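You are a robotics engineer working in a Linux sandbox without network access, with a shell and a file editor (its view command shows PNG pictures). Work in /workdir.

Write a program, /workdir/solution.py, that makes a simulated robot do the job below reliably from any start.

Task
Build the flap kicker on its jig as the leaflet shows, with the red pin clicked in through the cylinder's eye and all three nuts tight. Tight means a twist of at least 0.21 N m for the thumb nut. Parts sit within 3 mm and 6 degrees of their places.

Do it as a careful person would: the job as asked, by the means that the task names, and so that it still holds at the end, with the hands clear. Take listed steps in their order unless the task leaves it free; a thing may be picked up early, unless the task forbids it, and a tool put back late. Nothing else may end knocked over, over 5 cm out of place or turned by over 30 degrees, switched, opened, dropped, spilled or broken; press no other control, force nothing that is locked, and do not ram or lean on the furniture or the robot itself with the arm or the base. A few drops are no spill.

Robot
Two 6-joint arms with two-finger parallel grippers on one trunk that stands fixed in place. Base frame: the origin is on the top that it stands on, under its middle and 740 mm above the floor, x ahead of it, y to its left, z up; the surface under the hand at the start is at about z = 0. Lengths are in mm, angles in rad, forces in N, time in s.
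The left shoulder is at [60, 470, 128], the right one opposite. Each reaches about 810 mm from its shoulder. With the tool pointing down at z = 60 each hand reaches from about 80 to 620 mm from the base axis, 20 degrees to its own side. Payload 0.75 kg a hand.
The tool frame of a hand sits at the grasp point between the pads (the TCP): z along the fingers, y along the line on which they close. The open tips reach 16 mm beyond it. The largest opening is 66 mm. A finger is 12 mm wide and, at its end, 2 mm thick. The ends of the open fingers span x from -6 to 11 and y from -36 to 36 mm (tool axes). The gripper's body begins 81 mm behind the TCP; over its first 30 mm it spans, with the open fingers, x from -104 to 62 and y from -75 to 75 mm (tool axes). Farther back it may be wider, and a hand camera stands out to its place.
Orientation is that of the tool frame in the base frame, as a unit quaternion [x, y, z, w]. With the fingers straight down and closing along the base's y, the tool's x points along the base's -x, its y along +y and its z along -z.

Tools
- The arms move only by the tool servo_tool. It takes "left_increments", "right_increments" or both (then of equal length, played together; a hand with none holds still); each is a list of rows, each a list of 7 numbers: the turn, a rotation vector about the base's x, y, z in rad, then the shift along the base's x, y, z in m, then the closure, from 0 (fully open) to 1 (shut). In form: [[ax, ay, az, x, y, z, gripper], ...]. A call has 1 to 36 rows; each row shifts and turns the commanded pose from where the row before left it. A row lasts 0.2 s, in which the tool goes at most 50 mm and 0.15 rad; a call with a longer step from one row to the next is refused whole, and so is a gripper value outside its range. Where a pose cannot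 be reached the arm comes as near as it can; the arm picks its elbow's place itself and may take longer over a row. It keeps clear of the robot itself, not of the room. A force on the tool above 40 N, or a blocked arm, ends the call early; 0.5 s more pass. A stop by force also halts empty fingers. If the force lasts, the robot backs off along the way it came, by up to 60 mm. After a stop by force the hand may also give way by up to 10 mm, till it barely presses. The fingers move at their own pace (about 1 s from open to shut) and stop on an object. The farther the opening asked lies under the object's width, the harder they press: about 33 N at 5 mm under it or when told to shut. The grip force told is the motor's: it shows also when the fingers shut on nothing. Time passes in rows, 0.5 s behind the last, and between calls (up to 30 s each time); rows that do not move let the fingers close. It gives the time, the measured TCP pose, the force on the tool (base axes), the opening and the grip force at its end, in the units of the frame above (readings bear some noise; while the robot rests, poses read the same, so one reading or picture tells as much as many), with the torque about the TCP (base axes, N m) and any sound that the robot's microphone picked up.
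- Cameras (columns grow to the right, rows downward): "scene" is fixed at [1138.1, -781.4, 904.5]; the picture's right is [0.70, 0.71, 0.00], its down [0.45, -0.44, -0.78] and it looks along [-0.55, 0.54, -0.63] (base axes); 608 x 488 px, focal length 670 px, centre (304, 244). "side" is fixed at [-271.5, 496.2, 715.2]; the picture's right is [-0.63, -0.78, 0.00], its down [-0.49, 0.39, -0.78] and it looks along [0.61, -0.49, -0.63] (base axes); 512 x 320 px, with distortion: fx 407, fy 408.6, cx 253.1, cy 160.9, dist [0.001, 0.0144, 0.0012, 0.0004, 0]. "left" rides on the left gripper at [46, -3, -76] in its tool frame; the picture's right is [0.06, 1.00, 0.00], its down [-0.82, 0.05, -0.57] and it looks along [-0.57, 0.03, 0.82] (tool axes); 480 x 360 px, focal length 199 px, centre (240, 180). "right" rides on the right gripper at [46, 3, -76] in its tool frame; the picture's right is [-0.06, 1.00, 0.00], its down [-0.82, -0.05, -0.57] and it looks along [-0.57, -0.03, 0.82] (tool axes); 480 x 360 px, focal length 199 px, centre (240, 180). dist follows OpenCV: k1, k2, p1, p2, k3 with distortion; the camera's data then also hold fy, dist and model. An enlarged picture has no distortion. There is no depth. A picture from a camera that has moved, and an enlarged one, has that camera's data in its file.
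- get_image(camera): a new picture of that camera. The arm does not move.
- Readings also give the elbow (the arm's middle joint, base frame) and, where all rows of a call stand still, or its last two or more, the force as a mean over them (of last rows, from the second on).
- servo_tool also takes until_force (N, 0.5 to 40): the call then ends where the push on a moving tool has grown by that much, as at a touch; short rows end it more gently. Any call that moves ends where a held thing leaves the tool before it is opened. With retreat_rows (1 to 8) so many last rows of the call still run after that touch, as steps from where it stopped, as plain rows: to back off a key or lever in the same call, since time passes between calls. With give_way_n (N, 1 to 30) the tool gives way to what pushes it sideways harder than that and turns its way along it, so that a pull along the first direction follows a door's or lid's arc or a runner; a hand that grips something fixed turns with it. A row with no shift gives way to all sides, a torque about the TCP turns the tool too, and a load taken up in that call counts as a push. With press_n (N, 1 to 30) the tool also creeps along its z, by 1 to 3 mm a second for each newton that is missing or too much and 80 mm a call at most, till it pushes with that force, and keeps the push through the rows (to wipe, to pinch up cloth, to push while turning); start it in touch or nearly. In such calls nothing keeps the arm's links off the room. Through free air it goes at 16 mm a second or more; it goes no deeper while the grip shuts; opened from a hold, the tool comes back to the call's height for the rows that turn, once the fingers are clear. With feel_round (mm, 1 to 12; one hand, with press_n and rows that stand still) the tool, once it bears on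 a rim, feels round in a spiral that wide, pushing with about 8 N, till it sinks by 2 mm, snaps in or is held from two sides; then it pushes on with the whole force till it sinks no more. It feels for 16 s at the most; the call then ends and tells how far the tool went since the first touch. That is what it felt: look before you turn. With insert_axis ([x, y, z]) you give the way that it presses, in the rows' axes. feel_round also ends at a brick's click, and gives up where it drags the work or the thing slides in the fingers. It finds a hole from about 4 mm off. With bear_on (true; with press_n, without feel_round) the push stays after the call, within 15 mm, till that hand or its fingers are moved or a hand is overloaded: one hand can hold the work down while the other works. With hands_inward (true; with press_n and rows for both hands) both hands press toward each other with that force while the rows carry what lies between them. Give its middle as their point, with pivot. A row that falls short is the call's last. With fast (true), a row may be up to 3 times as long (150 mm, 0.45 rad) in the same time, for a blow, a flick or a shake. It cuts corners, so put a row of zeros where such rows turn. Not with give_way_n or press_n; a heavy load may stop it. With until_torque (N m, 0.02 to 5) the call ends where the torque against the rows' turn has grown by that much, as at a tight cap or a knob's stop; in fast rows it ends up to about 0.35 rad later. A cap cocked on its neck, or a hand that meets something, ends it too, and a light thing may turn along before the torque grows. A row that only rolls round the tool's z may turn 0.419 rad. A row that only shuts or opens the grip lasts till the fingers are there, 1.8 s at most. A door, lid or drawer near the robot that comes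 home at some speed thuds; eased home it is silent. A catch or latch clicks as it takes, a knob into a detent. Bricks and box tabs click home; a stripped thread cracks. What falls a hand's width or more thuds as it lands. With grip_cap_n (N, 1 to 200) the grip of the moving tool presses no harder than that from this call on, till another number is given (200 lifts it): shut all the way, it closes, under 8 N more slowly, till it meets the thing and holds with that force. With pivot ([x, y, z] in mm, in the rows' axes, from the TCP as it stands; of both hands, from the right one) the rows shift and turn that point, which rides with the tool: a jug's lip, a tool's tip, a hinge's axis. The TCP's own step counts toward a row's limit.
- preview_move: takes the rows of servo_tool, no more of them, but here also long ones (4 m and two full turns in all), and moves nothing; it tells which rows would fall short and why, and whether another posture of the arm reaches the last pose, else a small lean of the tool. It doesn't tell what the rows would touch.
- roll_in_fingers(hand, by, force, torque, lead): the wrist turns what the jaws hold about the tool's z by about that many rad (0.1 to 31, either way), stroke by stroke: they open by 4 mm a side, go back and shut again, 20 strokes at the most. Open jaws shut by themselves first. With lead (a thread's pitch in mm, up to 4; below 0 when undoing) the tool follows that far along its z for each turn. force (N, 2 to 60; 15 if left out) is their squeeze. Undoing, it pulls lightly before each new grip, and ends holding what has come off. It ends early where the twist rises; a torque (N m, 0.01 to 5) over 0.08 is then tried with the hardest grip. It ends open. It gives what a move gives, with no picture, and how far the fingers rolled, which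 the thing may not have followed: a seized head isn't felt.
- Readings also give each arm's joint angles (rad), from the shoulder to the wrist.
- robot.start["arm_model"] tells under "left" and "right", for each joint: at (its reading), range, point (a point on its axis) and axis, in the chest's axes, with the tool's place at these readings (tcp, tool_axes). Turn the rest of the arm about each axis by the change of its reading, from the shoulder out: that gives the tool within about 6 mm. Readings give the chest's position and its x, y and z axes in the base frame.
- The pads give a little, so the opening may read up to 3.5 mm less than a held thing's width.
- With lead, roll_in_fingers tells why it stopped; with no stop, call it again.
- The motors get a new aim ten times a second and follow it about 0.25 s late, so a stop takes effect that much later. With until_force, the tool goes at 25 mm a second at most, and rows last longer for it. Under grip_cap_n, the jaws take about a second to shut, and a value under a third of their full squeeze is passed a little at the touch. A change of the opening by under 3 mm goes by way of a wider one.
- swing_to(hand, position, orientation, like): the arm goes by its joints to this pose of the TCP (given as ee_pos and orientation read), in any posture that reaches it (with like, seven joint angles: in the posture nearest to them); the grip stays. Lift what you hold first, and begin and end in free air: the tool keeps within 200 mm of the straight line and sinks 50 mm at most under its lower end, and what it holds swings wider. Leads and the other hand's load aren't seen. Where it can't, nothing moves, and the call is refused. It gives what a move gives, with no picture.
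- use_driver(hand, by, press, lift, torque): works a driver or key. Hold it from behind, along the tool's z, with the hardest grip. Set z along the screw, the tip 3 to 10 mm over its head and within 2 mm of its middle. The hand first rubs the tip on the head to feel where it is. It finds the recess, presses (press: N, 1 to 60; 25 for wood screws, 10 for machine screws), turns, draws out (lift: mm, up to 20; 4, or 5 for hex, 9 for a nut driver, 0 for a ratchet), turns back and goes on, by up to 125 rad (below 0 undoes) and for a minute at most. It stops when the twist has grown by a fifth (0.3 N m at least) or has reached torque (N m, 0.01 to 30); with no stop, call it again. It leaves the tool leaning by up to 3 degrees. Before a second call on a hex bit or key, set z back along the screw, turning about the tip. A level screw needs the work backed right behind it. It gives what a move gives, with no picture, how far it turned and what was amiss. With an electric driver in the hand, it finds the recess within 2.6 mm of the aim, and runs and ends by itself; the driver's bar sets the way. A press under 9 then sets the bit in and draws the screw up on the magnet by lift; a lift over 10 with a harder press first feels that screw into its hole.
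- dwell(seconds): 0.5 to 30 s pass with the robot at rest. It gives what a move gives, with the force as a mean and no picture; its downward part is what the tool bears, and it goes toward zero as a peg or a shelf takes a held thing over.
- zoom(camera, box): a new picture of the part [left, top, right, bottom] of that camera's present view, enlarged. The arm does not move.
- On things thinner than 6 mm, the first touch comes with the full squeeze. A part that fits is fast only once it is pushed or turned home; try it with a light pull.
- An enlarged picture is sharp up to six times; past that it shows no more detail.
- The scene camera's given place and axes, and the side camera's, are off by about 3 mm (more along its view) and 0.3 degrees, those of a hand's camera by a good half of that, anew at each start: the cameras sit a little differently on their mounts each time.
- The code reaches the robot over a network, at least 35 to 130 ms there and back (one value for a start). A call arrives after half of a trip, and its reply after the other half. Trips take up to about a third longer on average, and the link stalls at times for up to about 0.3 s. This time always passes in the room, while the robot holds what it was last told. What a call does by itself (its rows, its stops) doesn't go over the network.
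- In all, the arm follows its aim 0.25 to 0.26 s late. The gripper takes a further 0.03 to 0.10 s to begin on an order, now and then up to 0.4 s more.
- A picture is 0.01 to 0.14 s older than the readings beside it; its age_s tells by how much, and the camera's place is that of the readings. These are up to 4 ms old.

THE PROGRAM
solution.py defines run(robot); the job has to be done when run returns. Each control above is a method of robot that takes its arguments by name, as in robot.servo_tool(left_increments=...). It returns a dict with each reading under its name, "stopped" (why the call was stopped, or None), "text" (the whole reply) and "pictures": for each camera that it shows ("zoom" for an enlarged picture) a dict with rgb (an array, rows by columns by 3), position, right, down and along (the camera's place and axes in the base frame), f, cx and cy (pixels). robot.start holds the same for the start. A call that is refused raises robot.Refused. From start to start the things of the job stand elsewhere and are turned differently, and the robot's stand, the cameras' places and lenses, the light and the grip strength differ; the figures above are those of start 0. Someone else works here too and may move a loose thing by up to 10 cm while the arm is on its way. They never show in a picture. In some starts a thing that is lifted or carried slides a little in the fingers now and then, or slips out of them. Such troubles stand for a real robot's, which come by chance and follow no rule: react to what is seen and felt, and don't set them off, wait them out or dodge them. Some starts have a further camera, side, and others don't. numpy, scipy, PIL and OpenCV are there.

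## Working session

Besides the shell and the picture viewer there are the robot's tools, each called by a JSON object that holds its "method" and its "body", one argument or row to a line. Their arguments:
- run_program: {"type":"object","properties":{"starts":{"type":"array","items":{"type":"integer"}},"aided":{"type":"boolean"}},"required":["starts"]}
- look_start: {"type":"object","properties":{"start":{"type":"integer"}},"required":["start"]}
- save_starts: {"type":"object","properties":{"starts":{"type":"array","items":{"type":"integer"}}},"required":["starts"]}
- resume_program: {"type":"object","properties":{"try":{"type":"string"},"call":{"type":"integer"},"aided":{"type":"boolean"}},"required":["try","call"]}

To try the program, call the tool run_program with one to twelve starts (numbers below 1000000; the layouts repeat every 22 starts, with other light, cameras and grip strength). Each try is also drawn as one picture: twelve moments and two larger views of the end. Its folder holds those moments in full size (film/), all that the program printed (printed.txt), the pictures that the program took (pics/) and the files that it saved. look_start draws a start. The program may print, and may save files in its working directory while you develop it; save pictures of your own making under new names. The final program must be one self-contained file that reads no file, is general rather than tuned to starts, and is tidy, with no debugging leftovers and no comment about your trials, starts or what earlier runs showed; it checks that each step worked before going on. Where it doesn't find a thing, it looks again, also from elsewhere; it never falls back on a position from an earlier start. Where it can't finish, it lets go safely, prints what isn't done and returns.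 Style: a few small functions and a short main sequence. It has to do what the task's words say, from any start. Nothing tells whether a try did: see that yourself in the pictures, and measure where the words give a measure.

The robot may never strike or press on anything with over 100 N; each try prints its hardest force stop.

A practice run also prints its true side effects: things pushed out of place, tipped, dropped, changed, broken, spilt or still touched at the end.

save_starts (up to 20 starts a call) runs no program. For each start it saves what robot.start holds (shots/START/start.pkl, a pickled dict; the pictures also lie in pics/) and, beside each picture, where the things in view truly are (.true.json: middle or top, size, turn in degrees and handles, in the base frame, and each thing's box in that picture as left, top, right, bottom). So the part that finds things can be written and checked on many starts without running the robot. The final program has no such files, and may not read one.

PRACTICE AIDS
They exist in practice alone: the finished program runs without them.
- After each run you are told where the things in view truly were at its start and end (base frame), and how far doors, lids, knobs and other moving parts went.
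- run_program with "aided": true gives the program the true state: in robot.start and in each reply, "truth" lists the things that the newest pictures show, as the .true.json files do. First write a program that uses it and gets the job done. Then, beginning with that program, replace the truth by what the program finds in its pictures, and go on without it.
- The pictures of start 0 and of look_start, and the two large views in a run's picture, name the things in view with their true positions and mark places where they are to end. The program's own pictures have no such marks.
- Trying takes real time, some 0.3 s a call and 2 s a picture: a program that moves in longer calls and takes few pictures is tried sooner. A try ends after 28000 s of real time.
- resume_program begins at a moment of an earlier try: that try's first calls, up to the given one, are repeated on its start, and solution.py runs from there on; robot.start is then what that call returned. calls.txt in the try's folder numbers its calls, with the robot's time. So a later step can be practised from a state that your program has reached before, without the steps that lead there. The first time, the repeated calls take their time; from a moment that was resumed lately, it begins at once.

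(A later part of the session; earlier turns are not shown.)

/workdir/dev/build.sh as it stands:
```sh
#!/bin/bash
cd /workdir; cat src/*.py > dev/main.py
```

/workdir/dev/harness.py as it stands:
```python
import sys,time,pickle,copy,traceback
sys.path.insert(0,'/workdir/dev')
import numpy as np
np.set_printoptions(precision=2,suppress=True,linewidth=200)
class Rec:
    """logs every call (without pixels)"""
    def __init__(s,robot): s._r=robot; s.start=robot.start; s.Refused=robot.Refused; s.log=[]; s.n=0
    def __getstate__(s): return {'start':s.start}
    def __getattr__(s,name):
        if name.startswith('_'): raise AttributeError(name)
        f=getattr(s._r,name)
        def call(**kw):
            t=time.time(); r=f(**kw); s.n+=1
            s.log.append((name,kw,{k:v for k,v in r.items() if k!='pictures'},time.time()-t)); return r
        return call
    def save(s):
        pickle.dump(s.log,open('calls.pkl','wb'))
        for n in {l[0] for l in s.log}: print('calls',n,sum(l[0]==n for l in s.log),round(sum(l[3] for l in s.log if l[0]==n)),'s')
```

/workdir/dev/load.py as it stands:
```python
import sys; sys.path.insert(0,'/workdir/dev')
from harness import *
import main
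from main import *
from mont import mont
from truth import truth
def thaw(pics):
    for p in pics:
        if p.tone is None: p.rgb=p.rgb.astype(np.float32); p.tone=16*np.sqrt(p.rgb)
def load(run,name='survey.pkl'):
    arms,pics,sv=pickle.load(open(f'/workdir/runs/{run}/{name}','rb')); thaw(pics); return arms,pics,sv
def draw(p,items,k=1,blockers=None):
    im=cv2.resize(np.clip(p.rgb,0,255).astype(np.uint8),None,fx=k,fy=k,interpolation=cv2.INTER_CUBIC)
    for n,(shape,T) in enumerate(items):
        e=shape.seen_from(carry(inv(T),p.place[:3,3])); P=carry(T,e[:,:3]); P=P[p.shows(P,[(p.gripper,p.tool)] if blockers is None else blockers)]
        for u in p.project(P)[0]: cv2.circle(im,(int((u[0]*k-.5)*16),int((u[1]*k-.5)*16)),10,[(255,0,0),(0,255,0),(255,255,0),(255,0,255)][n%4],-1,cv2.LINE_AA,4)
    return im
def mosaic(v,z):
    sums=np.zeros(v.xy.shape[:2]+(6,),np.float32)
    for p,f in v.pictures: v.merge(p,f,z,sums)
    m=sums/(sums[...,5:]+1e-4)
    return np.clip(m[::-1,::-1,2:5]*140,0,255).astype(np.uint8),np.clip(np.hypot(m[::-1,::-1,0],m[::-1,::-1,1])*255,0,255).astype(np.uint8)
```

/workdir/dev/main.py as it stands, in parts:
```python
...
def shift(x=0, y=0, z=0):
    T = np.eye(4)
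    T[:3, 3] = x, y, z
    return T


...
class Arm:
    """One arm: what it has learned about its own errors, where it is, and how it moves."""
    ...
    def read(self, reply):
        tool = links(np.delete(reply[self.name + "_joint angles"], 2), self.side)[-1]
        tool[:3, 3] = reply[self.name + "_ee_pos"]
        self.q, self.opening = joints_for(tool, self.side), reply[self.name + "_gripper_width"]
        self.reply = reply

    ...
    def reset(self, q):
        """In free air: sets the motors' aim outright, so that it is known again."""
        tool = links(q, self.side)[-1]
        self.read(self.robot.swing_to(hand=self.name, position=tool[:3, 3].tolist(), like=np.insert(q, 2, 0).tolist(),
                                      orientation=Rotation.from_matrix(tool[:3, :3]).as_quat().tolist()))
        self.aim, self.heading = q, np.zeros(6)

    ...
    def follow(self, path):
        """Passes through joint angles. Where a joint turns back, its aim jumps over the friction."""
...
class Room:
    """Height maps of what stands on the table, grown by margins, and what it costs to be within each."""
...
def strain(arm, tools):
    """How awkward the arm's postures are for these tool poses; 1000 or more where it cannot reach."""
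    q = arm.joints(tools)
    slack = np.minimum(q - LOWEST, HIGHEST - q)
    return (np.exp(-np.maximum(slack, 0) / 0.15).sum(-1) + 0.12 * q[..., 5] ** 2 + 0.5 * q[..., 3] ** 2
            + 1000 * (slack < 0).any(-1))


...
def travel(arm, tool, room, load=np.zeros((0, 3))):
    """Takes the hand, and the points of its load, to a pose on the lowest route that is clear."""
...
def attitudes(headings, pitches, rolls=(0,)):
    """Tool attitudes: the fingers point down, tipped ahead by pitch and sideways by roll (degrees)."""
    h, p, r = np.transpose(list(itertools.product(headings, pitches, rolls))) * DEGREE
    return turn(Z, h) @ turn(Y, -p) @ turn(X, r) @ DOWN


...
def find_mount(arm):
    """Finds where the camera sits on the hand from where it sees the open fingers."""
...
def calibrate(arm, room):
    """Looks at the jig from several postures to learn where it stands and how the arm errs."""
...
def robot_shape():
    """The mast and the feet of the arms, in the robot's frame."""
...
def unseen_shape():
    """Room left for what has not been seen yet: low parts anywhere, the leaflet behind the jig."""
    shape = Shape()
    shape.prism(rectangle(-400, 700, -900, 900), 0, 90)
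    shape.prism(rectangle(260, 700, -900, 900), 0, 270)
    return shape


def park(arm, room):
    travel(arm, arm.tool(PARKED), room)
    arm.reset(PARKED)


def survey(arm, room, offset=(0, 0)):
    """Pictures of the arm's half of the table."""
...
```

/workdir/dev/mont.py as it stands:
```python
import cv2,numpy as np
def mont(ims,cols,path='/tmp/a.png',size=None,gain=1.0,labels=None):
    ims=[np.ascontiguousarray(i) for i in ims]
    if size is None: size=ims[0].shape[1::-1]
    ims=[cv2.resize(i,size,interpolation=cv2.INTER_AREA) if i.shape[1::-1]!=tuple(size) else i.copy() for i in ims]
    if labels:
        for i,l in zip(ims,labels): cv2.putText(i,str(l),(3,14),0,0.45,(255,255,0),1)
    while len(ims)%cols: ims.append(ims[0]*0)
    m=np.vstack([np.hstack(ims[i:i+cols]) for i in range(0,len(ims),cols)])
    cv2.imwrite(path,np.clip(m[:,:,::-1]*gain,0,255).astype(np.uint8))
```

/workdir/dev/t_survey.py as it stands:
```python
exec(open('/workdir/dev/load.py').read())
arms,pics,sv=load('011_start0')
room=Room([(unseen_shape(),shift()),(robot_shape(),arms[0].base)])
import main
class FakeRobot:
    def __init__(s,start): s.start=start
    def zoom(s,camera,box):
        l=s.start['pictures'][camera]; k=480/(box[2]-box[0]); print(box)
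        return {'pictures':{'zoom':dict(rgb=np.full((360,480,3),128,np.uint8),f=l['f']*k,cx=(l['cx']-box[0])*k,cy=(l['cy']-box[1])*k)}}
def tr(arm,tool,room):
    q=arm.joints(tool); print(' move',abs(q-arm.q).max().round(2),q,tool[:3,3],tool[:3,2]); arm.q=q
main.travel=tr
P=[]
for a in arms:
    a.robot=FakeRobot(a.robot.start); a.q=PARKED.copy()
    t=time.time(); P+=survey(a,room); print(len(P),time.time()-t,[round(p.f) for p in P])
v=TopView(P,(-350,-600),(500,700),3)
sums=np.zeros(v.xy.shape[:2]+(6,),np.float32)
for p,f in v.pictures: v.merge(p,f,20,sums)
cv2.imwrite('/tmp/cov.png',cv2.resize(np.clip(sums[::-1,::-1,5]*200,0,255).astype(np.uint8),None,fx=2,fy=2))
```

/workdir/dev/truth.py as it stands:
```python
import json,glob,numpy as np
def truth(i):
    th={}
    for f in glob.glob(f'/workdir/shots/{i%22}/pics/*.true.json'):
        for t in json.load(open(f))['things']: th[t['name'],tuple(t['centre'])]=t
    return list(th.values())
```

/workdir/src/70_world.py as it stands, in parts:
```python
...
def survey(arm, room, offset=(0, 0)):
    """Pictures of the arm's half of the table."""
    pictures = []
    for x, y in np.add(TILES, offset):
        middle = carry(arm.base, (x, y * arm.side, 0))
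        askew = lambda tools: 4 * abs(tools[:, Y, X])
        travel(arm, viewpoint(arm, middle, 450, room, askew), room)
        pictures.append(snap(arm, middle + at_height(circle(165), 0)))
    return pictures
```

View /tmp/cov.png

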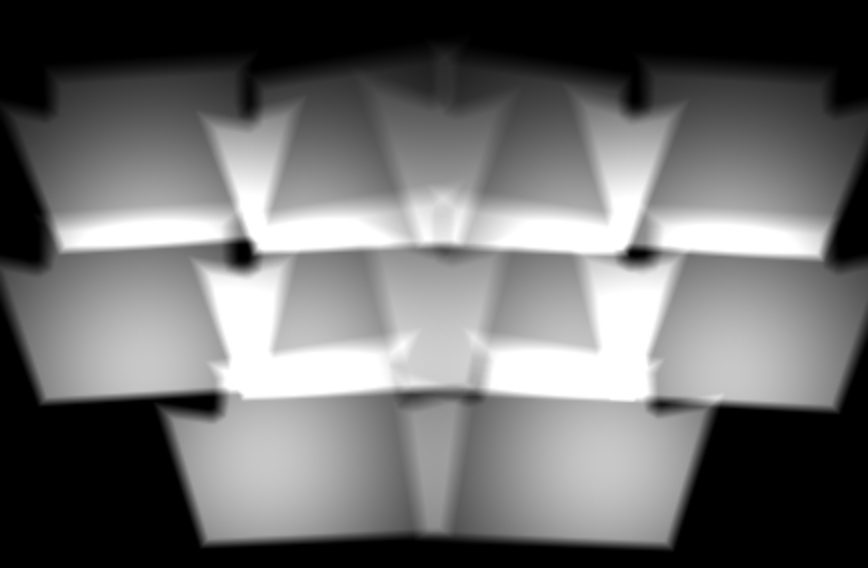

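```bash
cd /workdir; sed -i 's/TILES = .*/TILES = [(120, 160), (310, 120), (500, 140), (500, 420), (290, 420)]/; s/viewpoint(arm, middle, 450, room, askew)/viewpoint(arm, middle, 480, room, askew)/; s/circle(165), 0)/circle(180), 0)/' src/70_world.py; dev/build.sh; OMP_NUM_THREADS=1 python3 dev/t_survey.py | grep move
```

```text
 move 1.25 [ 1.1  -0.29  1.35  0.21  2.04  1.25] [-128.76 -183.81  389.22] [-0.17  0.17 -0.97]
 move 0.28 [ 0.9  -0.03  1.08  0.08  2.    0.97] [  -5.85 -146.61  384.69] [ 0.    0.17 -0.98]
 move 0.29 [ 0.66  0.12  0.96 -0.01  1.86  0.68] [ 117.9  -169.39  368.5 ] [ 0.17  0.17 -0.97]
 move 0.52 [ 0.15 -0.14  1.24 -0.07  1.91  0.17] [ 112.64 -381.47  375.12] [ 0.17  0.   -0.98]
 move 0.59 [ 0.56 -0.73  1.66 -0.15  2.1   0.52] [ -97.34 -378.39  375.65] [ 0.17  0.   -0.98]
 move 1.25 [ 1.12 -0.3   1.33  0.32  1.99  1.25] [-130.39  275.32  391.8 ] [-0.17 -0.17 -0.97]
 move 0.28 [ 0.92 -0.03  1.05  0.18  1.95  0.97] [ -9.36 232.45 386.84] [ 0.   -0.17 -0.98]
 move 0.29 [0.69 0.12 0.94 0.09 1.81 0.68] [114.44 249.57 370.07] [ 0.17 -0.17 -0.97]
 move 0.52 [ 0.18 -0.15  1.23  0.03  1.86  0.16] [117.57 461.05 376.26] [ 0.17  0.   -0.98]
 move 0.58 [ 0.65 -0.73  1.65 -0.06  2.06  0.58] [-92.41 464.23 376.53] [ 0.17  0.   -0.98]
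```

View /tmp/cov.png

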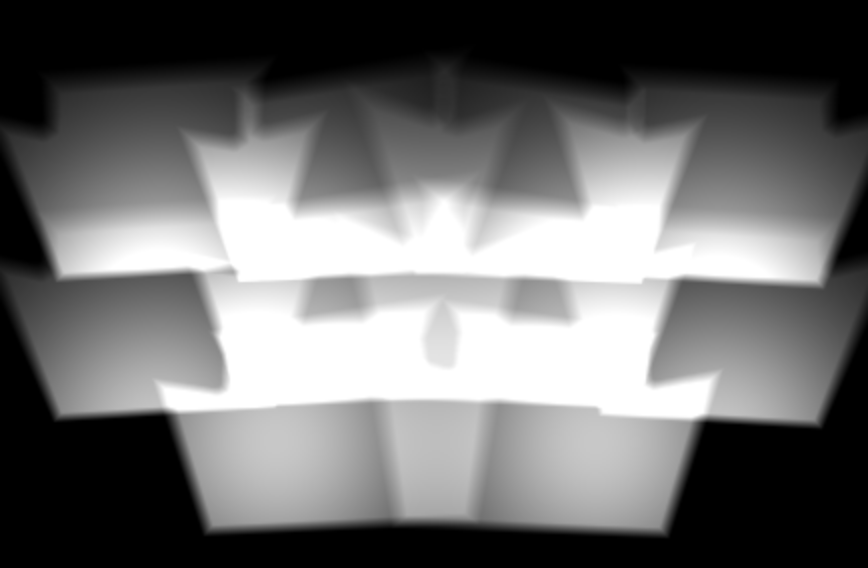

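```bash
cd /workdir; cat > solution.py <<'E'
import sys; sys.path.insert(0,'/workdir/dev')
from harness import *
import main
from main import *
def run(robot):
    robot=Rec(robot); t0=time.time()
    pics=[]; snap0=main.snap
    def snap(*a,**k):
        p=snap0(*a,**k); pics.append(p); return p
    main.snap=snap
    play=[]; sv=[]
    try:
        arms=[Arm(robot,'right'),Arm(robot,'left')]
        room=Room([(unseen_shape(),shift()),(robot_shape(),arms[0].base)])
        for a in arms: find_mount(a); a.reset(a.q)
        park(arms[1],room)
        for a in arms:
            a.base=arms[0].base
            calibrate(a,room); sv+=survey(a,room)
            # play experiment
            tools=attitudes(range(0,360,15),[0]); tools[:,:3,3]=(30,70*a.side,150)
            T=tools[strain(a,tools).argmin()]; travel(a,T,room)
            rng=np.random.default_rng(1)
            for k in range(10):
                s=rng.choice([-1,1],6)
                a.follow([a.q+s*rng.uniform(0.006,0.03,6)]); play.append((a.name,a.aim.copy(),a.q.copy(),a.heading.copy()))
            park(a,room)
    except Exception: traceback.print_exc(file=sys.stdout)
    for p in pics: p.tone=None; p.rgb=p.rgb.astype(np.float16)
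    pickle.dump((arms,pics,sv),open('survey.pkl','wb')); pickle.dump(play,open('play.pkl','wb')); robot.save(); print('real',time.time()-t0,'cpu',time.process_time())
E
```

```text
(no output)
```

{"method": "run_program", "body": {
  "starts": [2,3,5,6,8,12]
}}

```text
start 2: the program ran to its end; ended at 141 s after 70 calls; force stops 0; side effects: none; picture: runs/012_start2/film.png
truly, at the start (base frame, mm): spacer sleeve middle [382.0, -291.0, 13.0], turned 121.0 degrees; spacer sleeve middle [196.0, -478.0, 13.0], turned -4.0 degrees; pivot bush middle [450.0, -157.0, 20.0], turned 83.0 degrees; flap finger middle [194.0, -257.0, 13.0], turned -8.0 degrees; nose roller middle [210.0, -104.0, 12.0], turned 32.0 degrees; air cylinder middle [367.0, -416.0, 18.0], turned -111.0 degrees; cheek plate middle [276.0, 221.0, 22.0], turned 2.0 degrees; lock pin middle [310.0, 414.0, 7.0], turned 3.0 degrees; thumb nut middle [85.0, 70.0, 9.0], turned 142.0 degrees; thumb nut middle [497.0, 384.0, 9.0], turned -30.0 degrees; thumb nut middle [524.0, 295.0, 9.0], turned -15.0 degrees; plywood rest middle [276.0, 224.0, 9.0], turned -88.0 degrees; pin block middle [250.0, 335.0, 17.0], turned -90.0 degrees; leaflet middle [629.0, 7.0, 133.0], turned -87.0 degrees
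truly, at the end (base frame, mm): spacer sleeve middle [382.0, -291.0, 13.0], turned 121.0 degrees; spacer sleeve middle [196.0, -478.0, 13.0], turned -4.0 degrees; pivot bush middle [450.0, -157.0, 20.0], turned 83.0 degrees; flap finger middle [194.0, -257.0, 13.0], turned -8.0 degrees; nose roller middle [210.0, -104.0, 12.0], turned 32.0 degrees; air cylinder middle [367.0, -416.0, 18.0], turned -111.0 degrees; cheek plate middle [276.0, 221.0, 22.0], turned 2.0 degrees; lock pin middle [310.0, 414.0, 7.0], turned 3.0 degrees; thumb nut middle [85.0, 70.0, 9.0], turned 142.0 degrees; thumb nut middle [497.0, 384.0, 9.0], turned -30.0 degrees; thumb nut middle [524.0, 295.0, 9.0], turned -15.0 degrees; pin block middle [250.0, 335.0, 17.0], turned -90.0 degrees; plywood rest middle [276.0, 224.0, 9.0], turned -88.0 degrees
calls zoom 20 26 s
calls servo_tool 45 116 s
calls swing_to 5 5 s
real 161.62300300598145 cpu 14.47094878

start 3: the program ran to its end; ended at 130 s after 71 calls; force stops 0; side effects: none; picture: runs/012_start3/film.png
truly, at the start (base frame, mm): spacer sleeve middle [146.0, 21.0, 13.0], turned -172.0 degrees; spacer sleeve middle [58.0, -276.0, 13.0], turned 93.0 degrees; pivot bush middle [181.0, -73.0, 20.0], turned 18.0 degrees; flap finger middle [142.0, 105.0, 13.0], turned -104.0 degrees; nose roller middle [181.0, -288.0, 12.0], turned -143.0 degrees; air cylinder middle [373.0, -212.0, 18.0], turned -90.0 degrees; cheek plate middle [386.0, 273.0, 22.0], turned 0.0 degrees; lock pin middle [319.0, 444.0, 7.0], turned 152.0 degrees; thumb nut middle [107.0, 189.0, 9.0], turned -151.0 degrees; thumb nut middle [206.0, 178.0, 9.0], turned -29.0 degrees; thumb nut middle [483.0, 142.0, 9.0], turned 161.0 degrees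; plywood rest middle [386.0, 276.0, 9.0], turned -90.0 degrees; leaflet middle [651.0, -22.0, 133.0], turned -83.0 degrees; pin block middle [250.0, 435.0, 17.0], turned -90.0 degrees
truly, at the end (base frame, mm): spacer sleeve middle [146.0, 21.0, 13.0], turned -172.0 degrees; spacer sleeve middle [58.0, -276.0, 13.0], turned 93.0 degrees; pivot bush middle [181.0, -73.0, 20.0], turned 18.0 degrees; flap finger middle [142.0, 105.0, 13.0], turned -104.0 degrees; nose roller middle [181.0, -288.0, 12.0], turned -143.0 degrees; air cylinder middle [373.0, -212.0, 18.0], turned -90.0 degrees; cheek plate middle [386.0, 273.0, 22.0], turned 0.0 degrees; lock pin middle [319.0, 444.0, 7.0], turned 152.0 degrees; thumb nut middle [107.0, 189.0, 9.0], turned -151.0 degrees; thumb nut middle [206.0, 178.0, 9.0], turned -29.0 degrees; thumb nut middle [483.0, 142.0, 9.0], turned 161.0 degrees; pin block middle [250.0, 435.0, 17.0], turned -90.0 degrees; plywood rest middle [386.0, 276.0, 9.0], turned -90.0 degrees
calls swing_to 5 6 s
calls zoom 20 21 s
calls servo_tool 46 98 s
real 139.93565034866333 cpu 14.984355407

start 5: the program ran to its end; ended at 149 s after 74 calls; force stops 0; side effects: none; picture: runs/012_start5/film.png
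truly, at the start (base frame, mm): spacer sleeve middle [163.0, -28.0, 13.0], turned -103.0 degrees; spacer sleeve middle [223.0, -444.0, 13.0], turned 44.0 degrees; pivot bush middle [272.0, -320.0, 20.0], turned 36.0 degrees; flap finger middle [454.0, -426.0, 13.0], turned 147.0 degrees; nose roller middle [91.0, -213.0, 12.0], turned -50.0 degrees; air cylinder middle [427.0, -253.0, 18.0], turned 48.0 degrees; cheek plate middle [316.0, 131.0, 22.0], turned 4.0 degrees; lock pin middle [55.0, 122.0, 7.0], turned 126.0 degrees; thumb nut middle [341.0, 278.0, 9.0], turned -163.0 degrees; thumb nut middle [460.0, -94.0, 9.0], turned 157.0 degrees; thumb nut middle [145.0, 362.0, 9.0], turned 84.0 degrees; plywood rest middle [315.0, 134.0, 9.0], turned -86.0 degrees; pin block middle [200.0, 285.0, 17.0], turned -90.0 degrees; leaflet middle [623.0, -173.0, 133.0], turned -91.0 degrees
truly, at the end (base frame, mm): spacer sleeve middle [163.0, -28.0, 13.0], turned -103.0 degrees; spacer sleeve middle [223.0, -444.0, 13.0], turned 44.0 degrees; pivot bush middle [272.0, -320.0, 20.0], turned 36.0 degrees; flap finger middle [454.0, -426.0, 13.0], turned 147.0 degrees; nose roller middle [91.0, -213.0, 12.0], turned -50.0 degrees; air cylinder middle [427.0, -253.0, 18.0], turned 48.0 degrees; cheek plate middle [316.0, 131.0, 22.0], turned 4.0 degrees; lock pin middle [55.0, 122.0, 7.0], turned 126.0 degrees; thumb nut middle [341.0, 278.0, 9.0], turned -163.0 degrees; thumb nut middle [460.0, -94.0, 9.0], turned 157.0 degrees; thumb nut middle [145.0, 362.0, 9.0], turned 84.0 degrees; pin block middle [200.0, 285.0, 17.0], turned -90.0 degrees; plywood rest middle [315.0, 134.0, 9.0], turned -86.0 degrees
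calls zoom 20 23 s
calls swing_to 5 6 s
calls servo_tool 49 123 s
real 167.51572132110596 cpu 14.725607811

start 6: the program ran to its end; ended at 128 s after 70 calls; force stops 0; side effects: none; picture: runs/012_start6/film.png
truly, at the start (base frame, mm): spacer sleeve middle [155.0, -48.0, 13.0], turned -119.0 degrees; spacer sleeve middle [214.0, -152.0, 13.0], turned 153.0 degrees; pivot bush middle [210.0, 37.0, 20.0], turned -89.0 degrees; flap finger middle [126.0, 24.0, 13.0], turned 23.0 degrees; nose roller middle [210.0, -331.0, 12.0], turned -147.0 degrees; air cylinder middle [479.0, -373.0, 18.0], turned -156.0 degrees; cheek plate middle [230.0, 268.0, 22.0], turned 22.0 degrees; lock pin middle [347.0, 563.0, 7.0], turned -170.0 degrees; thumb nut middle [474.0, 358.0, 9.0], turned -7.0 degrees; thumb nut middle [609.0, 374.0, 9.0], turned -103.0 degrees; thumb nut middle [428.0, 415.0, 9.0], turned 44.0 degrees; plywood rest middle [229.0, 270.0, 9.0], turned -68.0 degrees; pin block middle [250.0, 435.0, 17.0], turned -90.0 degrees; leaflet middle [643.0, 57.0, 133.0], turned -95.0 degrees
truly, at the end (base frame, mm): spacer sleeve middle [155.0, -48.0, 13.0], turned -119.0 degrees; spacer sleeve middle [214.0, -152.0, 13.0], turned 153.0 degrees; pivot bush middle [210.0, 37.0, 20.0], turned -89.0 degrees; flap finger middle [126.0, 24.0, 13.0], turned 23.0 degrees; nose roller middle [210.0, -331.0, 12.0], turned -147.0 degrees; air cylinder middle [479.0, -373.0, 18.0], turned -156.0 degrees; cheek plate middle [230.0, 268.0, 22.0], turned 22.0 degrees; lock pin middle [347.0, 563.0, 7.0], turned -170.0 degrees; thumb nut middle [474.0, 358.0, 9.0], turned -7.0 degrees; thumb nut middle [609.0, 374.0, 9.0], turned -103.0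 degrees; thumb nut middle [428.0, 415.0, 9.0], turned 44.0 degrees; pin block middle [250.0, 435.0, 17.0], turned -90.0 degrees; plywood rest middle [229.0, 270.0, 9.0], turned -68.0 degrees
calls zoom 20 25 s
calls swing_to 5 5 s
calls servo_tool 45 105 s
real 150.9826431274414 cpu 14.819811751

start 8: the program ran to its end; ended at 142 s after 71 calls; force stops 0; side effects: none; picture: runs/012_start8/film.png
truly, at the start (base frame, mm): spacer sleeve middle [448.0, -152.0, 13.0], turned -164.0 degrees; spacer sleeve middle [372.0, -276.0, 13.0], turned -113.0 degrees; pivot bush middle [272.0, -431.0, 20.0], turned 23.0 degrees; flap finger middle [458.0, -337.0, 13.0], turned -102.0 degrees; nose roller middle [71.0, -320.0, 12.0], turned -155.0 degrees; air cylinder middle [190.0, -119.0, 18.0], turned 111.0 degrees; cheek plate middle [239.0, 171.0, 22.0], turned 18.0 degrees; lock pin middle [496.0, 90.0, 7.0], turned -146.0 degrees; thumb nut middle [466.0, 271.0, 9.0], turned -170.0 degrees; thumb nut middle [149.0, 343.0, 9.0], turned -109.0 degrees; thumb nut middle [619.0, 254.0, 9.0], turned -95.0 degrees; plywood rest middle [238.0, 173.0, 9.0], turned -72.0 degrees; pin block middle [250.0, 335.0, 17.0], turned -90.0 degrees; leaflet middle [670.0, -95.0, 133.0], turned -88.0 degrees
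truly, at the end (base frame, mm): spacer sleeve middle [448.0, -152.0, 13.0], turned -164.0 degrees; spacer sleeve middle [372.0, -276.0, 13.0], turned -113.0 degrees; pivot bush middle [272.0, -431.0, 20.0], turned 23.0 degrees; flap finger middle [458.0, -337.0, 13.0], turned -102.0 degrees; nose roller middle [71.0, -320.0, 12.0], turned -155.0 degrees; air cylinder middle [190.0, -119.0, 18.0], turned 111.0 degrees; cheek plate middle [239.0, 171.0, 22.0], turned 18.0 degrees; lock pin middle [496.0, 90.0, 7.0], turned -146.0 degrees; thumb nut middle [466.0, 271.0, 9.0], turned -170.0 degrees; thumb nut middle [149.0, 343.0, 9.0], turned -109.0 degrees; thumb nut middle [619.0, 254.0, 9.0], turned -95.0 degrees; pin block middle [250.0, 335.0, 17.0], turned -90.0 degrees; plywood rest middle [238.0, 173.0, 9.0], turned -72.0 degrees
calls swing_to 5 6 s
calls zoom 20 23 s
calls servo_tool 46 106 s
real 150.70245003700256 cpu 15.354395251

start 12: the program ran to its end; ended at 137 s after 71 calls; force stops 0; side effects: none; picture: runs/012_start12/film.png
truly, at the start (base frame, mm): spacer sleeve middle [458.0, -175.0, 13.0], turned -137.0 degrees; spacer sleeve middle [153.0, -80.0, 13.0], turned 159.0 degrees; pivot bush middle [392.0, -171.0, 20.0], turned -69.0 degrees; flap finger middle [474.0, 118.0, 13.0], turned -171.0 degrees; nose roller middle [344.0, -400.0, 12.0], turned 15.0 degrees; air cylinder middle [402.0, -329.0, 18.0], turned 4.0 degrees; cheek plate middle [272.0, 305.0, 22.0], turned 13.0 degrees; lock pin middle [150.0, 151.0, 7.0], turned -18.0 degrees; thumb nut middle [271.0, 507.0, 9.0], turned -12.0 degrees; thumb nut middle [410.0, 538.0, 9.0], turned 40.0 degrees; thumb nut middle [485.0, 403.0, 9.0], turned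 105.0 degrees; plywood rest middle [271.0, 308.0, 9.0], turned -77.0 degrees; pin block middle [250.0, 435.0, 17.0], turned -90.0 degrees; leaflet middle [662.0, 161.0, 133.0], turned -96.0 degrees
truly, at the end (base frame, mm): spacer sleeve middle [458.0, -175.0, 13.0], turned -137.0 degrees; spacer sleeve middle [153.0, -80.0, 13.0], turned 159.0 degrees; pivot bush middle [392.0, -171.0, 20.0], turned -69.0 degrees; flap finger middle [474.0, 118.0, 13.0], turned -171.0 degrees; nose roller middle [344.0, -400.0, 12.0], turned 15.0 degrees; air cylinder middle [402.0, -329.0, 18.0], turned 4.0 degrees; cheek plate middle [272.0, 305.0, 22.0], turned 13.0 degrees; lock pin middle [150.0, 151.0, 7.0], turned -18.0 degrees; thumb nut middle [271.0, 507.0, 9.0], turned -12.0 degrees; thumb nut middle [410.0, 538.0, 9.0], turned 40.0 degrees; thumb nut middle [485.0, 403.0, 9.0], turned 105.0 degrees; pin block middle [250.0, 435.0, 17.0], turned -90.0 degrees; plywood rest middle [271.0, 308.0, 9.0], turned -77.0 degrees
calls servo_tool 46 108 s
calls swing_to 5 6 s
calls zoom 20 24 s
real 153.64400935173035 cpu 14.734950856
```

```bash
cd /workdir; cat > dev/t_play.py <<'E'
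exec(open('/workdir/dev/load.py').read())
import glob
for f in sorted(glob.glob('runs/012_*/play.pkl')):
    P=pickle.load(open(f,'rb'))
    for n in('right','left'):
        A=np.array([p[1]-p[2] for p in P if p[0]==n])*1000; H=np.array([p[3] for p in P if p[0]==n])
        F=[];S=[];R=[]
        for j in range(6):
            M=np.c_[H[:,j],np.ones(len(H))]; x=np.linalg.lstsq(M,A[:,j],rcond=None)[0]; F.append(x[0]);S.append(x[1]);R.append((M@x-A[:,j]).std())
        print(f[9:16],n,np.array(F),np.array(S),np.array(R))
print(np.c_[A,H])
E
OMP_NUM_THREADS=1 python3 dev/t_play.py
```

```text
start12 right [ 3.04 13.15  7.04  2.43  2.44  4.32] [  0.41 -22.55  -6.58   0.08  -1.44   0.06] [1.29 1.87 3.53 2.23 2.28 1.83]
start12 left [ 5.63 10.43  8.79  1.97  2.12  6.42] [  0.59 -14.96 -12.2    0.35   0.07   0.43] [1.22 2.31 2.62 1.77 2.46 2.24]
start2/ right [ 5.07 11.95  9.17  2.1   3.88  5.36] [  1.59 -15.7   -8.97  -1.19  -3.88   3.  ] [1.25 1.77 3.41 1.28 3.53 1.76]
start2/ left [ 3.72 13.64  6.25  3.36 -1.52  5.2 ] [ -0.35 -23.38  -8.58  -0.15   0.76  -0.16] [1.93 2.63 5.   1.69 4.24 1.73]
start3/ right [ 3.29 15.12  6.66  2.07  3.28  5.5 ] [ -0.51 -19.3  -12.26   1.84  -0.22   1.48] [2.17 3.5  5.28 2.17 3.6  1.98]
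start3/ left [ 4.6  10.94  7.83  1.98  2.13  6.75] [ -0.75 -15.36  -9.18   1.75  -0.39  -0.68] [1.32 1.47 2.14 1.34 2.92 1.72]
start5/ right [5.82 9.93 6.17 2.23 3.37 7.9 ] [  0.24 -11.11  -8.98  -0.11  -2.08  -1.09] [1.55 2.03 2.75 2.53 2.15 2.75]
start5/ left [ 3.08 14.18  9.11  3.39  1.27  6.55] [  58.92   -1.28  -24.16  -62.97    4.85 -144.63] [1.83 3.7  5.44 4.65 4.96 3.01]
start6/ right [ 3.6  13.16  8.58  2.24  0.58  6.65] [ -1.66 -15.58 -18.32   0.6    3.53  -0.36] [1.93 3.07 5.16 1.79 3.79 1.76]
start6/ left [6.4  9.87 8.29 2.23 1.07 6.97] [  0.09 -16.92  -9.3   -2.11  -0.62   0.7 ] [1.52 1.91 3.27 1.37 2.51 3.2 ]
start8/ right [ 5.3  10.57  8.69  2.25  1.4   6.48] [ -1.47 -13.37 -13.73   2.06   1.81  -0.42] [1.69 2.25 2.75 1.96 2.62 3.23]
start8/ left [ 5.9  13.62  7.2   2.74  1.56  4.79] [  1.14 -20.91 -11.46   1.63   0.74   1.28] [1.69 2.15 5.   1.88 3.13 2.06]
[[ -1.58  -6.75 -12.8    2.01   0.94  -5.26  -1.     1.     1.     1.    -1.    -1.  ]
 [ -6.4  -35.79  -5.66   6.79   3.51   4.55  -1.    -1.     1.     1.     1.     1.  ]
 [  8.83 -33.02  -7.57  -4.18   1.05   7.64   1.    -1.     1.    -1.    -1.     1.  ]
 [  4.7  -34.35  -5.35  -0.85  -0.36   9.21   1.    -1.     1.    -1.    -1.     1.  ]
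 [ -6.99 -36.61   0.24   6.35  -0.35  -4.77  -1.    -1.     1.     1.     1.    -1.  ]
 [  7.58 -10.68   4.8    3.28  -4.19   8.04   1.     1.     1.     1.     1.     1.  ]
 [ -3.99 -35.49 -13.18  -1.28  -4.94   4.08  -1.    -1.    -1.    -1.    -1.     1.  ]
 [ -5.22  -3.19 -24.14   3.8    4.39  -2.68  -1.     1.    -1.     1.     1.    -1.  ]
 [ -5.24  -8.55  -4.18   1.86   4.27   2.92  -1.     1.     1.    -1.     1.     1.  ]
 [ -3.89 -31.89  -3.5    4.     6.18  -1.35  -1.    -1.     1.     1.     1.    -1.  ]]
```

```bash
cd /workdir; cat > dev/t_play2.py <<'E'
exec(open('/workdir/dev/load.py').read())
import glob
L=pickle.load(open('runs/012_start5/calls.pkl','rb'))
for n,kw,r,t in L:
    if n=='servo_tool' and 'left_increments' in kw:
        print(len(kw['left_increments']),r['stopped'],r['text'][:200].replace('\n','|'))
print(L[-1][2]['text'])
E
OMP_NUM_THREADS=1 python3 dev/t_play2.py
```

```text
13 None t: 5.9|left_ee_pos: [267.2, 449.2, 249.6]|left_orientation: [0.049, 0.998, -0.003, 0.042]|left_contact_force: [4.3, -0.9, 3.5]|left_ft_torque: [-0.03, 0.09, 0.07]|left_gripper_width: 66.0|left_grasp_f
17 None t: 86.4|left_ee_pos: [232.5, 60.1, 348.8]|left_orientation: [0.269, 0.945, -0.182, 0.029]|left_contact_force: [-3.8, 7.2, -6.4]|left_ft_torque: [-0.07, -0.1, -0.06]|left_gripper_width: 66.0|left_grasp
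28 None t: 93.1|left_ee_pos: [127.0, 9.4, 205.8]|left_orientation: [0.896, 0.252, 0.262, 0.254]|left_contact_force: [-0.6, -6.7, 0.6]|left_ft_torque: [-0.01, 0.1, 0.12]|left_gripper_width: 66.0|left_grasp_for
15 None t: 97.2|left_ee_pos: [189.6, -59.2, 249.5]|left_orientation: [0.906, 0.385, 0.143, 0.098]|left_contact_force: [1.7, -8.8, 2.6]|left_ft_torque: [0.11, -0.04, -0.02]|left_gripper_width: 66.0|left_grasp_
14 None t: 101.4|left_ee_pos: [190.5, 6.1, 249.8]|left_orientation: [0.97, -0.023, 0.161, 0.18]|left_contact_force: [1.6, -8.2, 3.7]|left_ft_torque: [0.1, -0.03, 0.15]|left_gripper_width: 66.0|left_grasp_forc
36 None t: 110.6|left_ee_pos: [287.5, 73.8, 203.3]|left_orientation: [-0.124, 0.896, -0.406, -0.129]|left_contact_force: [5.4, -5.8, -0.3]|left_ft_torque: [0.1, -0.03, -0.14]|left_gripper_width: 66.0|left_gra
5 None t: 112.2|left_ee_pos: [299.6, 79.8, 205.8]|left_orientation: [-0.25, 0.859, -0.411, -0.174]|left_contact_force: [6.2, -5.1, -0.2]|left_ft_torque: [0.07, -0.08, -0.15]|left_gripper_width: 66.0|left_gra
14 None t: 117.1|left_ee_pos: [138.5, 238.9, 404.2]|left_orientation: [-0.036, 0.989, -0.119, -0.076]|left_contact_force: [1.3, 0.6, -3.1]|left_ft_torque: [-0.12, 0.03, -0.12]|left_gripper_width: 66.0|left_gr
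8 None t: 119.6|left_ee_pos: [237.3, 171.5, 386.2]|left_orientation: [0.009, 0.994, -0.109, -0.02]|left_contact_force: [-4.6, 4.5, -6.9]|left_ft_torque: [0.07, 0.07, 0.09]|left_gripper_width: 66.0|left_grasp
8 None t: 122.0|left_ee_pos: [369.0, 190.5, 372.6]|left_orientation: [0.023, 0.991, -0.114, 0.069]|left_contact_force: [-5.8, 3.5, -5.7]|left_ft_torque: [0.03, 0.11, 0.06]|left_gripper_width: 66.0|left_grasp
11 None t: 125.1|left_ee_pos: [377.6, 411.0, 375.8]|left_orientation: [0.008, 0.997, -0.022, 0.072]|left_contact_force: [4.0, -2.3, 3.4]|left_ft_torque: [-0.06, -0.1, 0.1]|left_gripper_width: 66.0|left_grasp_
11 None t: 128.2|left_ee_pos: [170.1, 430.5, 371.9]|left_orientation: [0.004, 0.994, -0.032, 0.101]|left_contact_force: [0.2, -2.5, 4.3]|left_ft_torque: [0.04, 0.07, 0.11]|left_gripper_width: 66.0|left_grasp_
22 None t: 133.3|left_ee_pos: [100.4, -41.0, 153.3]|left_orientation: [0.633, 0.774, 0.019, -0.004]|left_contact_force: [-1.5, 11.8, -3.3]|left_ft_torque: [0.09, -0.02, 0.04]|left_gripper_width: 66.0|left_gra
2 None t: 134.4|left_ee_pos: [111.6, -40.5, 139.8]|left_orientation: [0.63, 0.776, 0.019, -0.019]|left_contact_force: [0.4, -1.6, 3.1]|left_ft_torque: [0.07, -0.04, 0.08]|left_gripper_width: 66.0|left_grasp_
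2 None t: 135.4|left_ee_pos: [114.6, -35.0, 143.3]|left_orientation: [0.621, 0.783, 0.019, -0.032]|left_contact_force: [1.3, -12.9, 1.4]|left_ft_torque: [-0.07, -0.1, -0.08]|left_gripper_width: 66.0|left_gra
2 None t: 136.4|left_ee_pos: [114.2, -34.5, 143.3]|left_orientation: [0.618, 0.786, 0.021, -0.011]|left_contact_force: [1.4, -13.6, 1.5]|left_ft_torque: [0.11, 0.03, -0.12]|left_gripper_width: 66.0|left_gras
2 None t: 137.4|left_ee_pos: [109.1, -35.1, 142.8]|left_orientation: [0.615, 0.788, 0.025, 0.0]|left_contact_force: [2.2, -12.9, 1.4]|left_ft_torque: [0.08, 0.11, -0.08]|left_gripper_width: 66.0|left_grasp_f
2 None t: 138.4|left_ee_pos: [107.9, -26.4, 146.1]|left_orientation: [0.621, 0.783, 0.025, -0.016]|left_contact_force: [0.9, -12.0, 1.9]|left_ft_torque: [-0.06, -0.08, 0.08]|left_gripper_width: 66.0|left_gra
2 None t: 139.4|left_ee_pos: [97.8, -19.1, 132.7]|left_orientation: [0.614, 0.787, 0.038, -0.036]|left_contact_force: [0.6, -0.8, 2.3]|left_ft_torque: [-0.01, -0.06, -0.1]|left_gripper_width: 66.0|left_grasp
2 None t: 140.4|left_ee_pos: [115.6, -25.8, 147.1]|left_orientation: [0.596, 0.803, 0.022, -0.016]|left_contact_force: [0.2, -0.5, -3.5]|left_ft_torque: [-0.08, 0.06, -0.09]|left_gripper_width: 66.0|left_gra
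2 None t: 141.4|left_ee_pos: [113.4, -27.6, 148.7]|left_orientation: [0.599, 0.8, 0.013, -0.027]|left_contact_force: [-1.5, 9.1, -2.5]|left_ft_torque: [0.03, -0.07, 0.1]|left_gripper_width: 66.0|left_grasp_f
2 None t: 142.4|left_ee_pos: [121.2, -14.3, 128.1]|left_orientation: [0.586, 0.807, 0.056, -0.044]|left_contact_force: [0.2, -2.2, 3.0]|left_ft_torque: [0.04, 0.09, -0.05]|left_gripper_width: 66.0|left_grasp
2 None t: 143.4|left_ee_pos: [132.5, -5.8, 125.4]|left_orientation: [0.577, 0.812, 0.062, -0.061]|left_contact_force: [1.5, -6.7, 1.3]|left_ft_torque: [-0.09, -0.06, 0.12]|left_gripper_width: 66.0|left_grasp
21 None t: 148.3|left_ee_pos: [286.8, 450.8, 259.0]|left_orientation: [0.055, 0.997, -0.013, 0.048]|left_contact_force: [3.9, -1.8, 2.9]|left_ft_torque: [0.08, -0.01, -0.01]|left_gripper_width: 66.0|left_gras
t: 149.2
left_ee_pos: [270.6, 449.2, 250.0]
left_orientation: [0.052, 0.998, -0.004, 0.04]
left_contact_force: [3.7, 1.4, 2.6]
left_ft_torque: [-0.1, -0.07, -0.09]
left_gripper_width: 66.0
left_grasp_force: 0.0
left_joint angles: [0.093, -0.538, 0.0, 1.998, 0.005, 1.6, -0.012]
left_elbow: [-41.9, 480.7, 417.2]
right_ee_pos: [267.9, -449.6, 248.5]
right_orientation: [-0.051, 0.998, 0.001, 0.038]
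right_contact_force: [0.1, -0.2, 0.4]
right_ft_torque: [-0.01, 0.0, 0.01]
right_gripper_width: 65.9
right_grasp_force: 0.1
right_joint angles: [0.099, -0.545, 0.0, 2.007, 0.0, 1.602, -0.005]
right_elbow: [-43.0, -479.8, 415.5]
chest position: [-0.0, -0.0, 128.1]
chest axes: [[1.0, 0.0, 0.0], [0.0, 1.0, 0.0], [0.0, 0.0, 1.0]]
```

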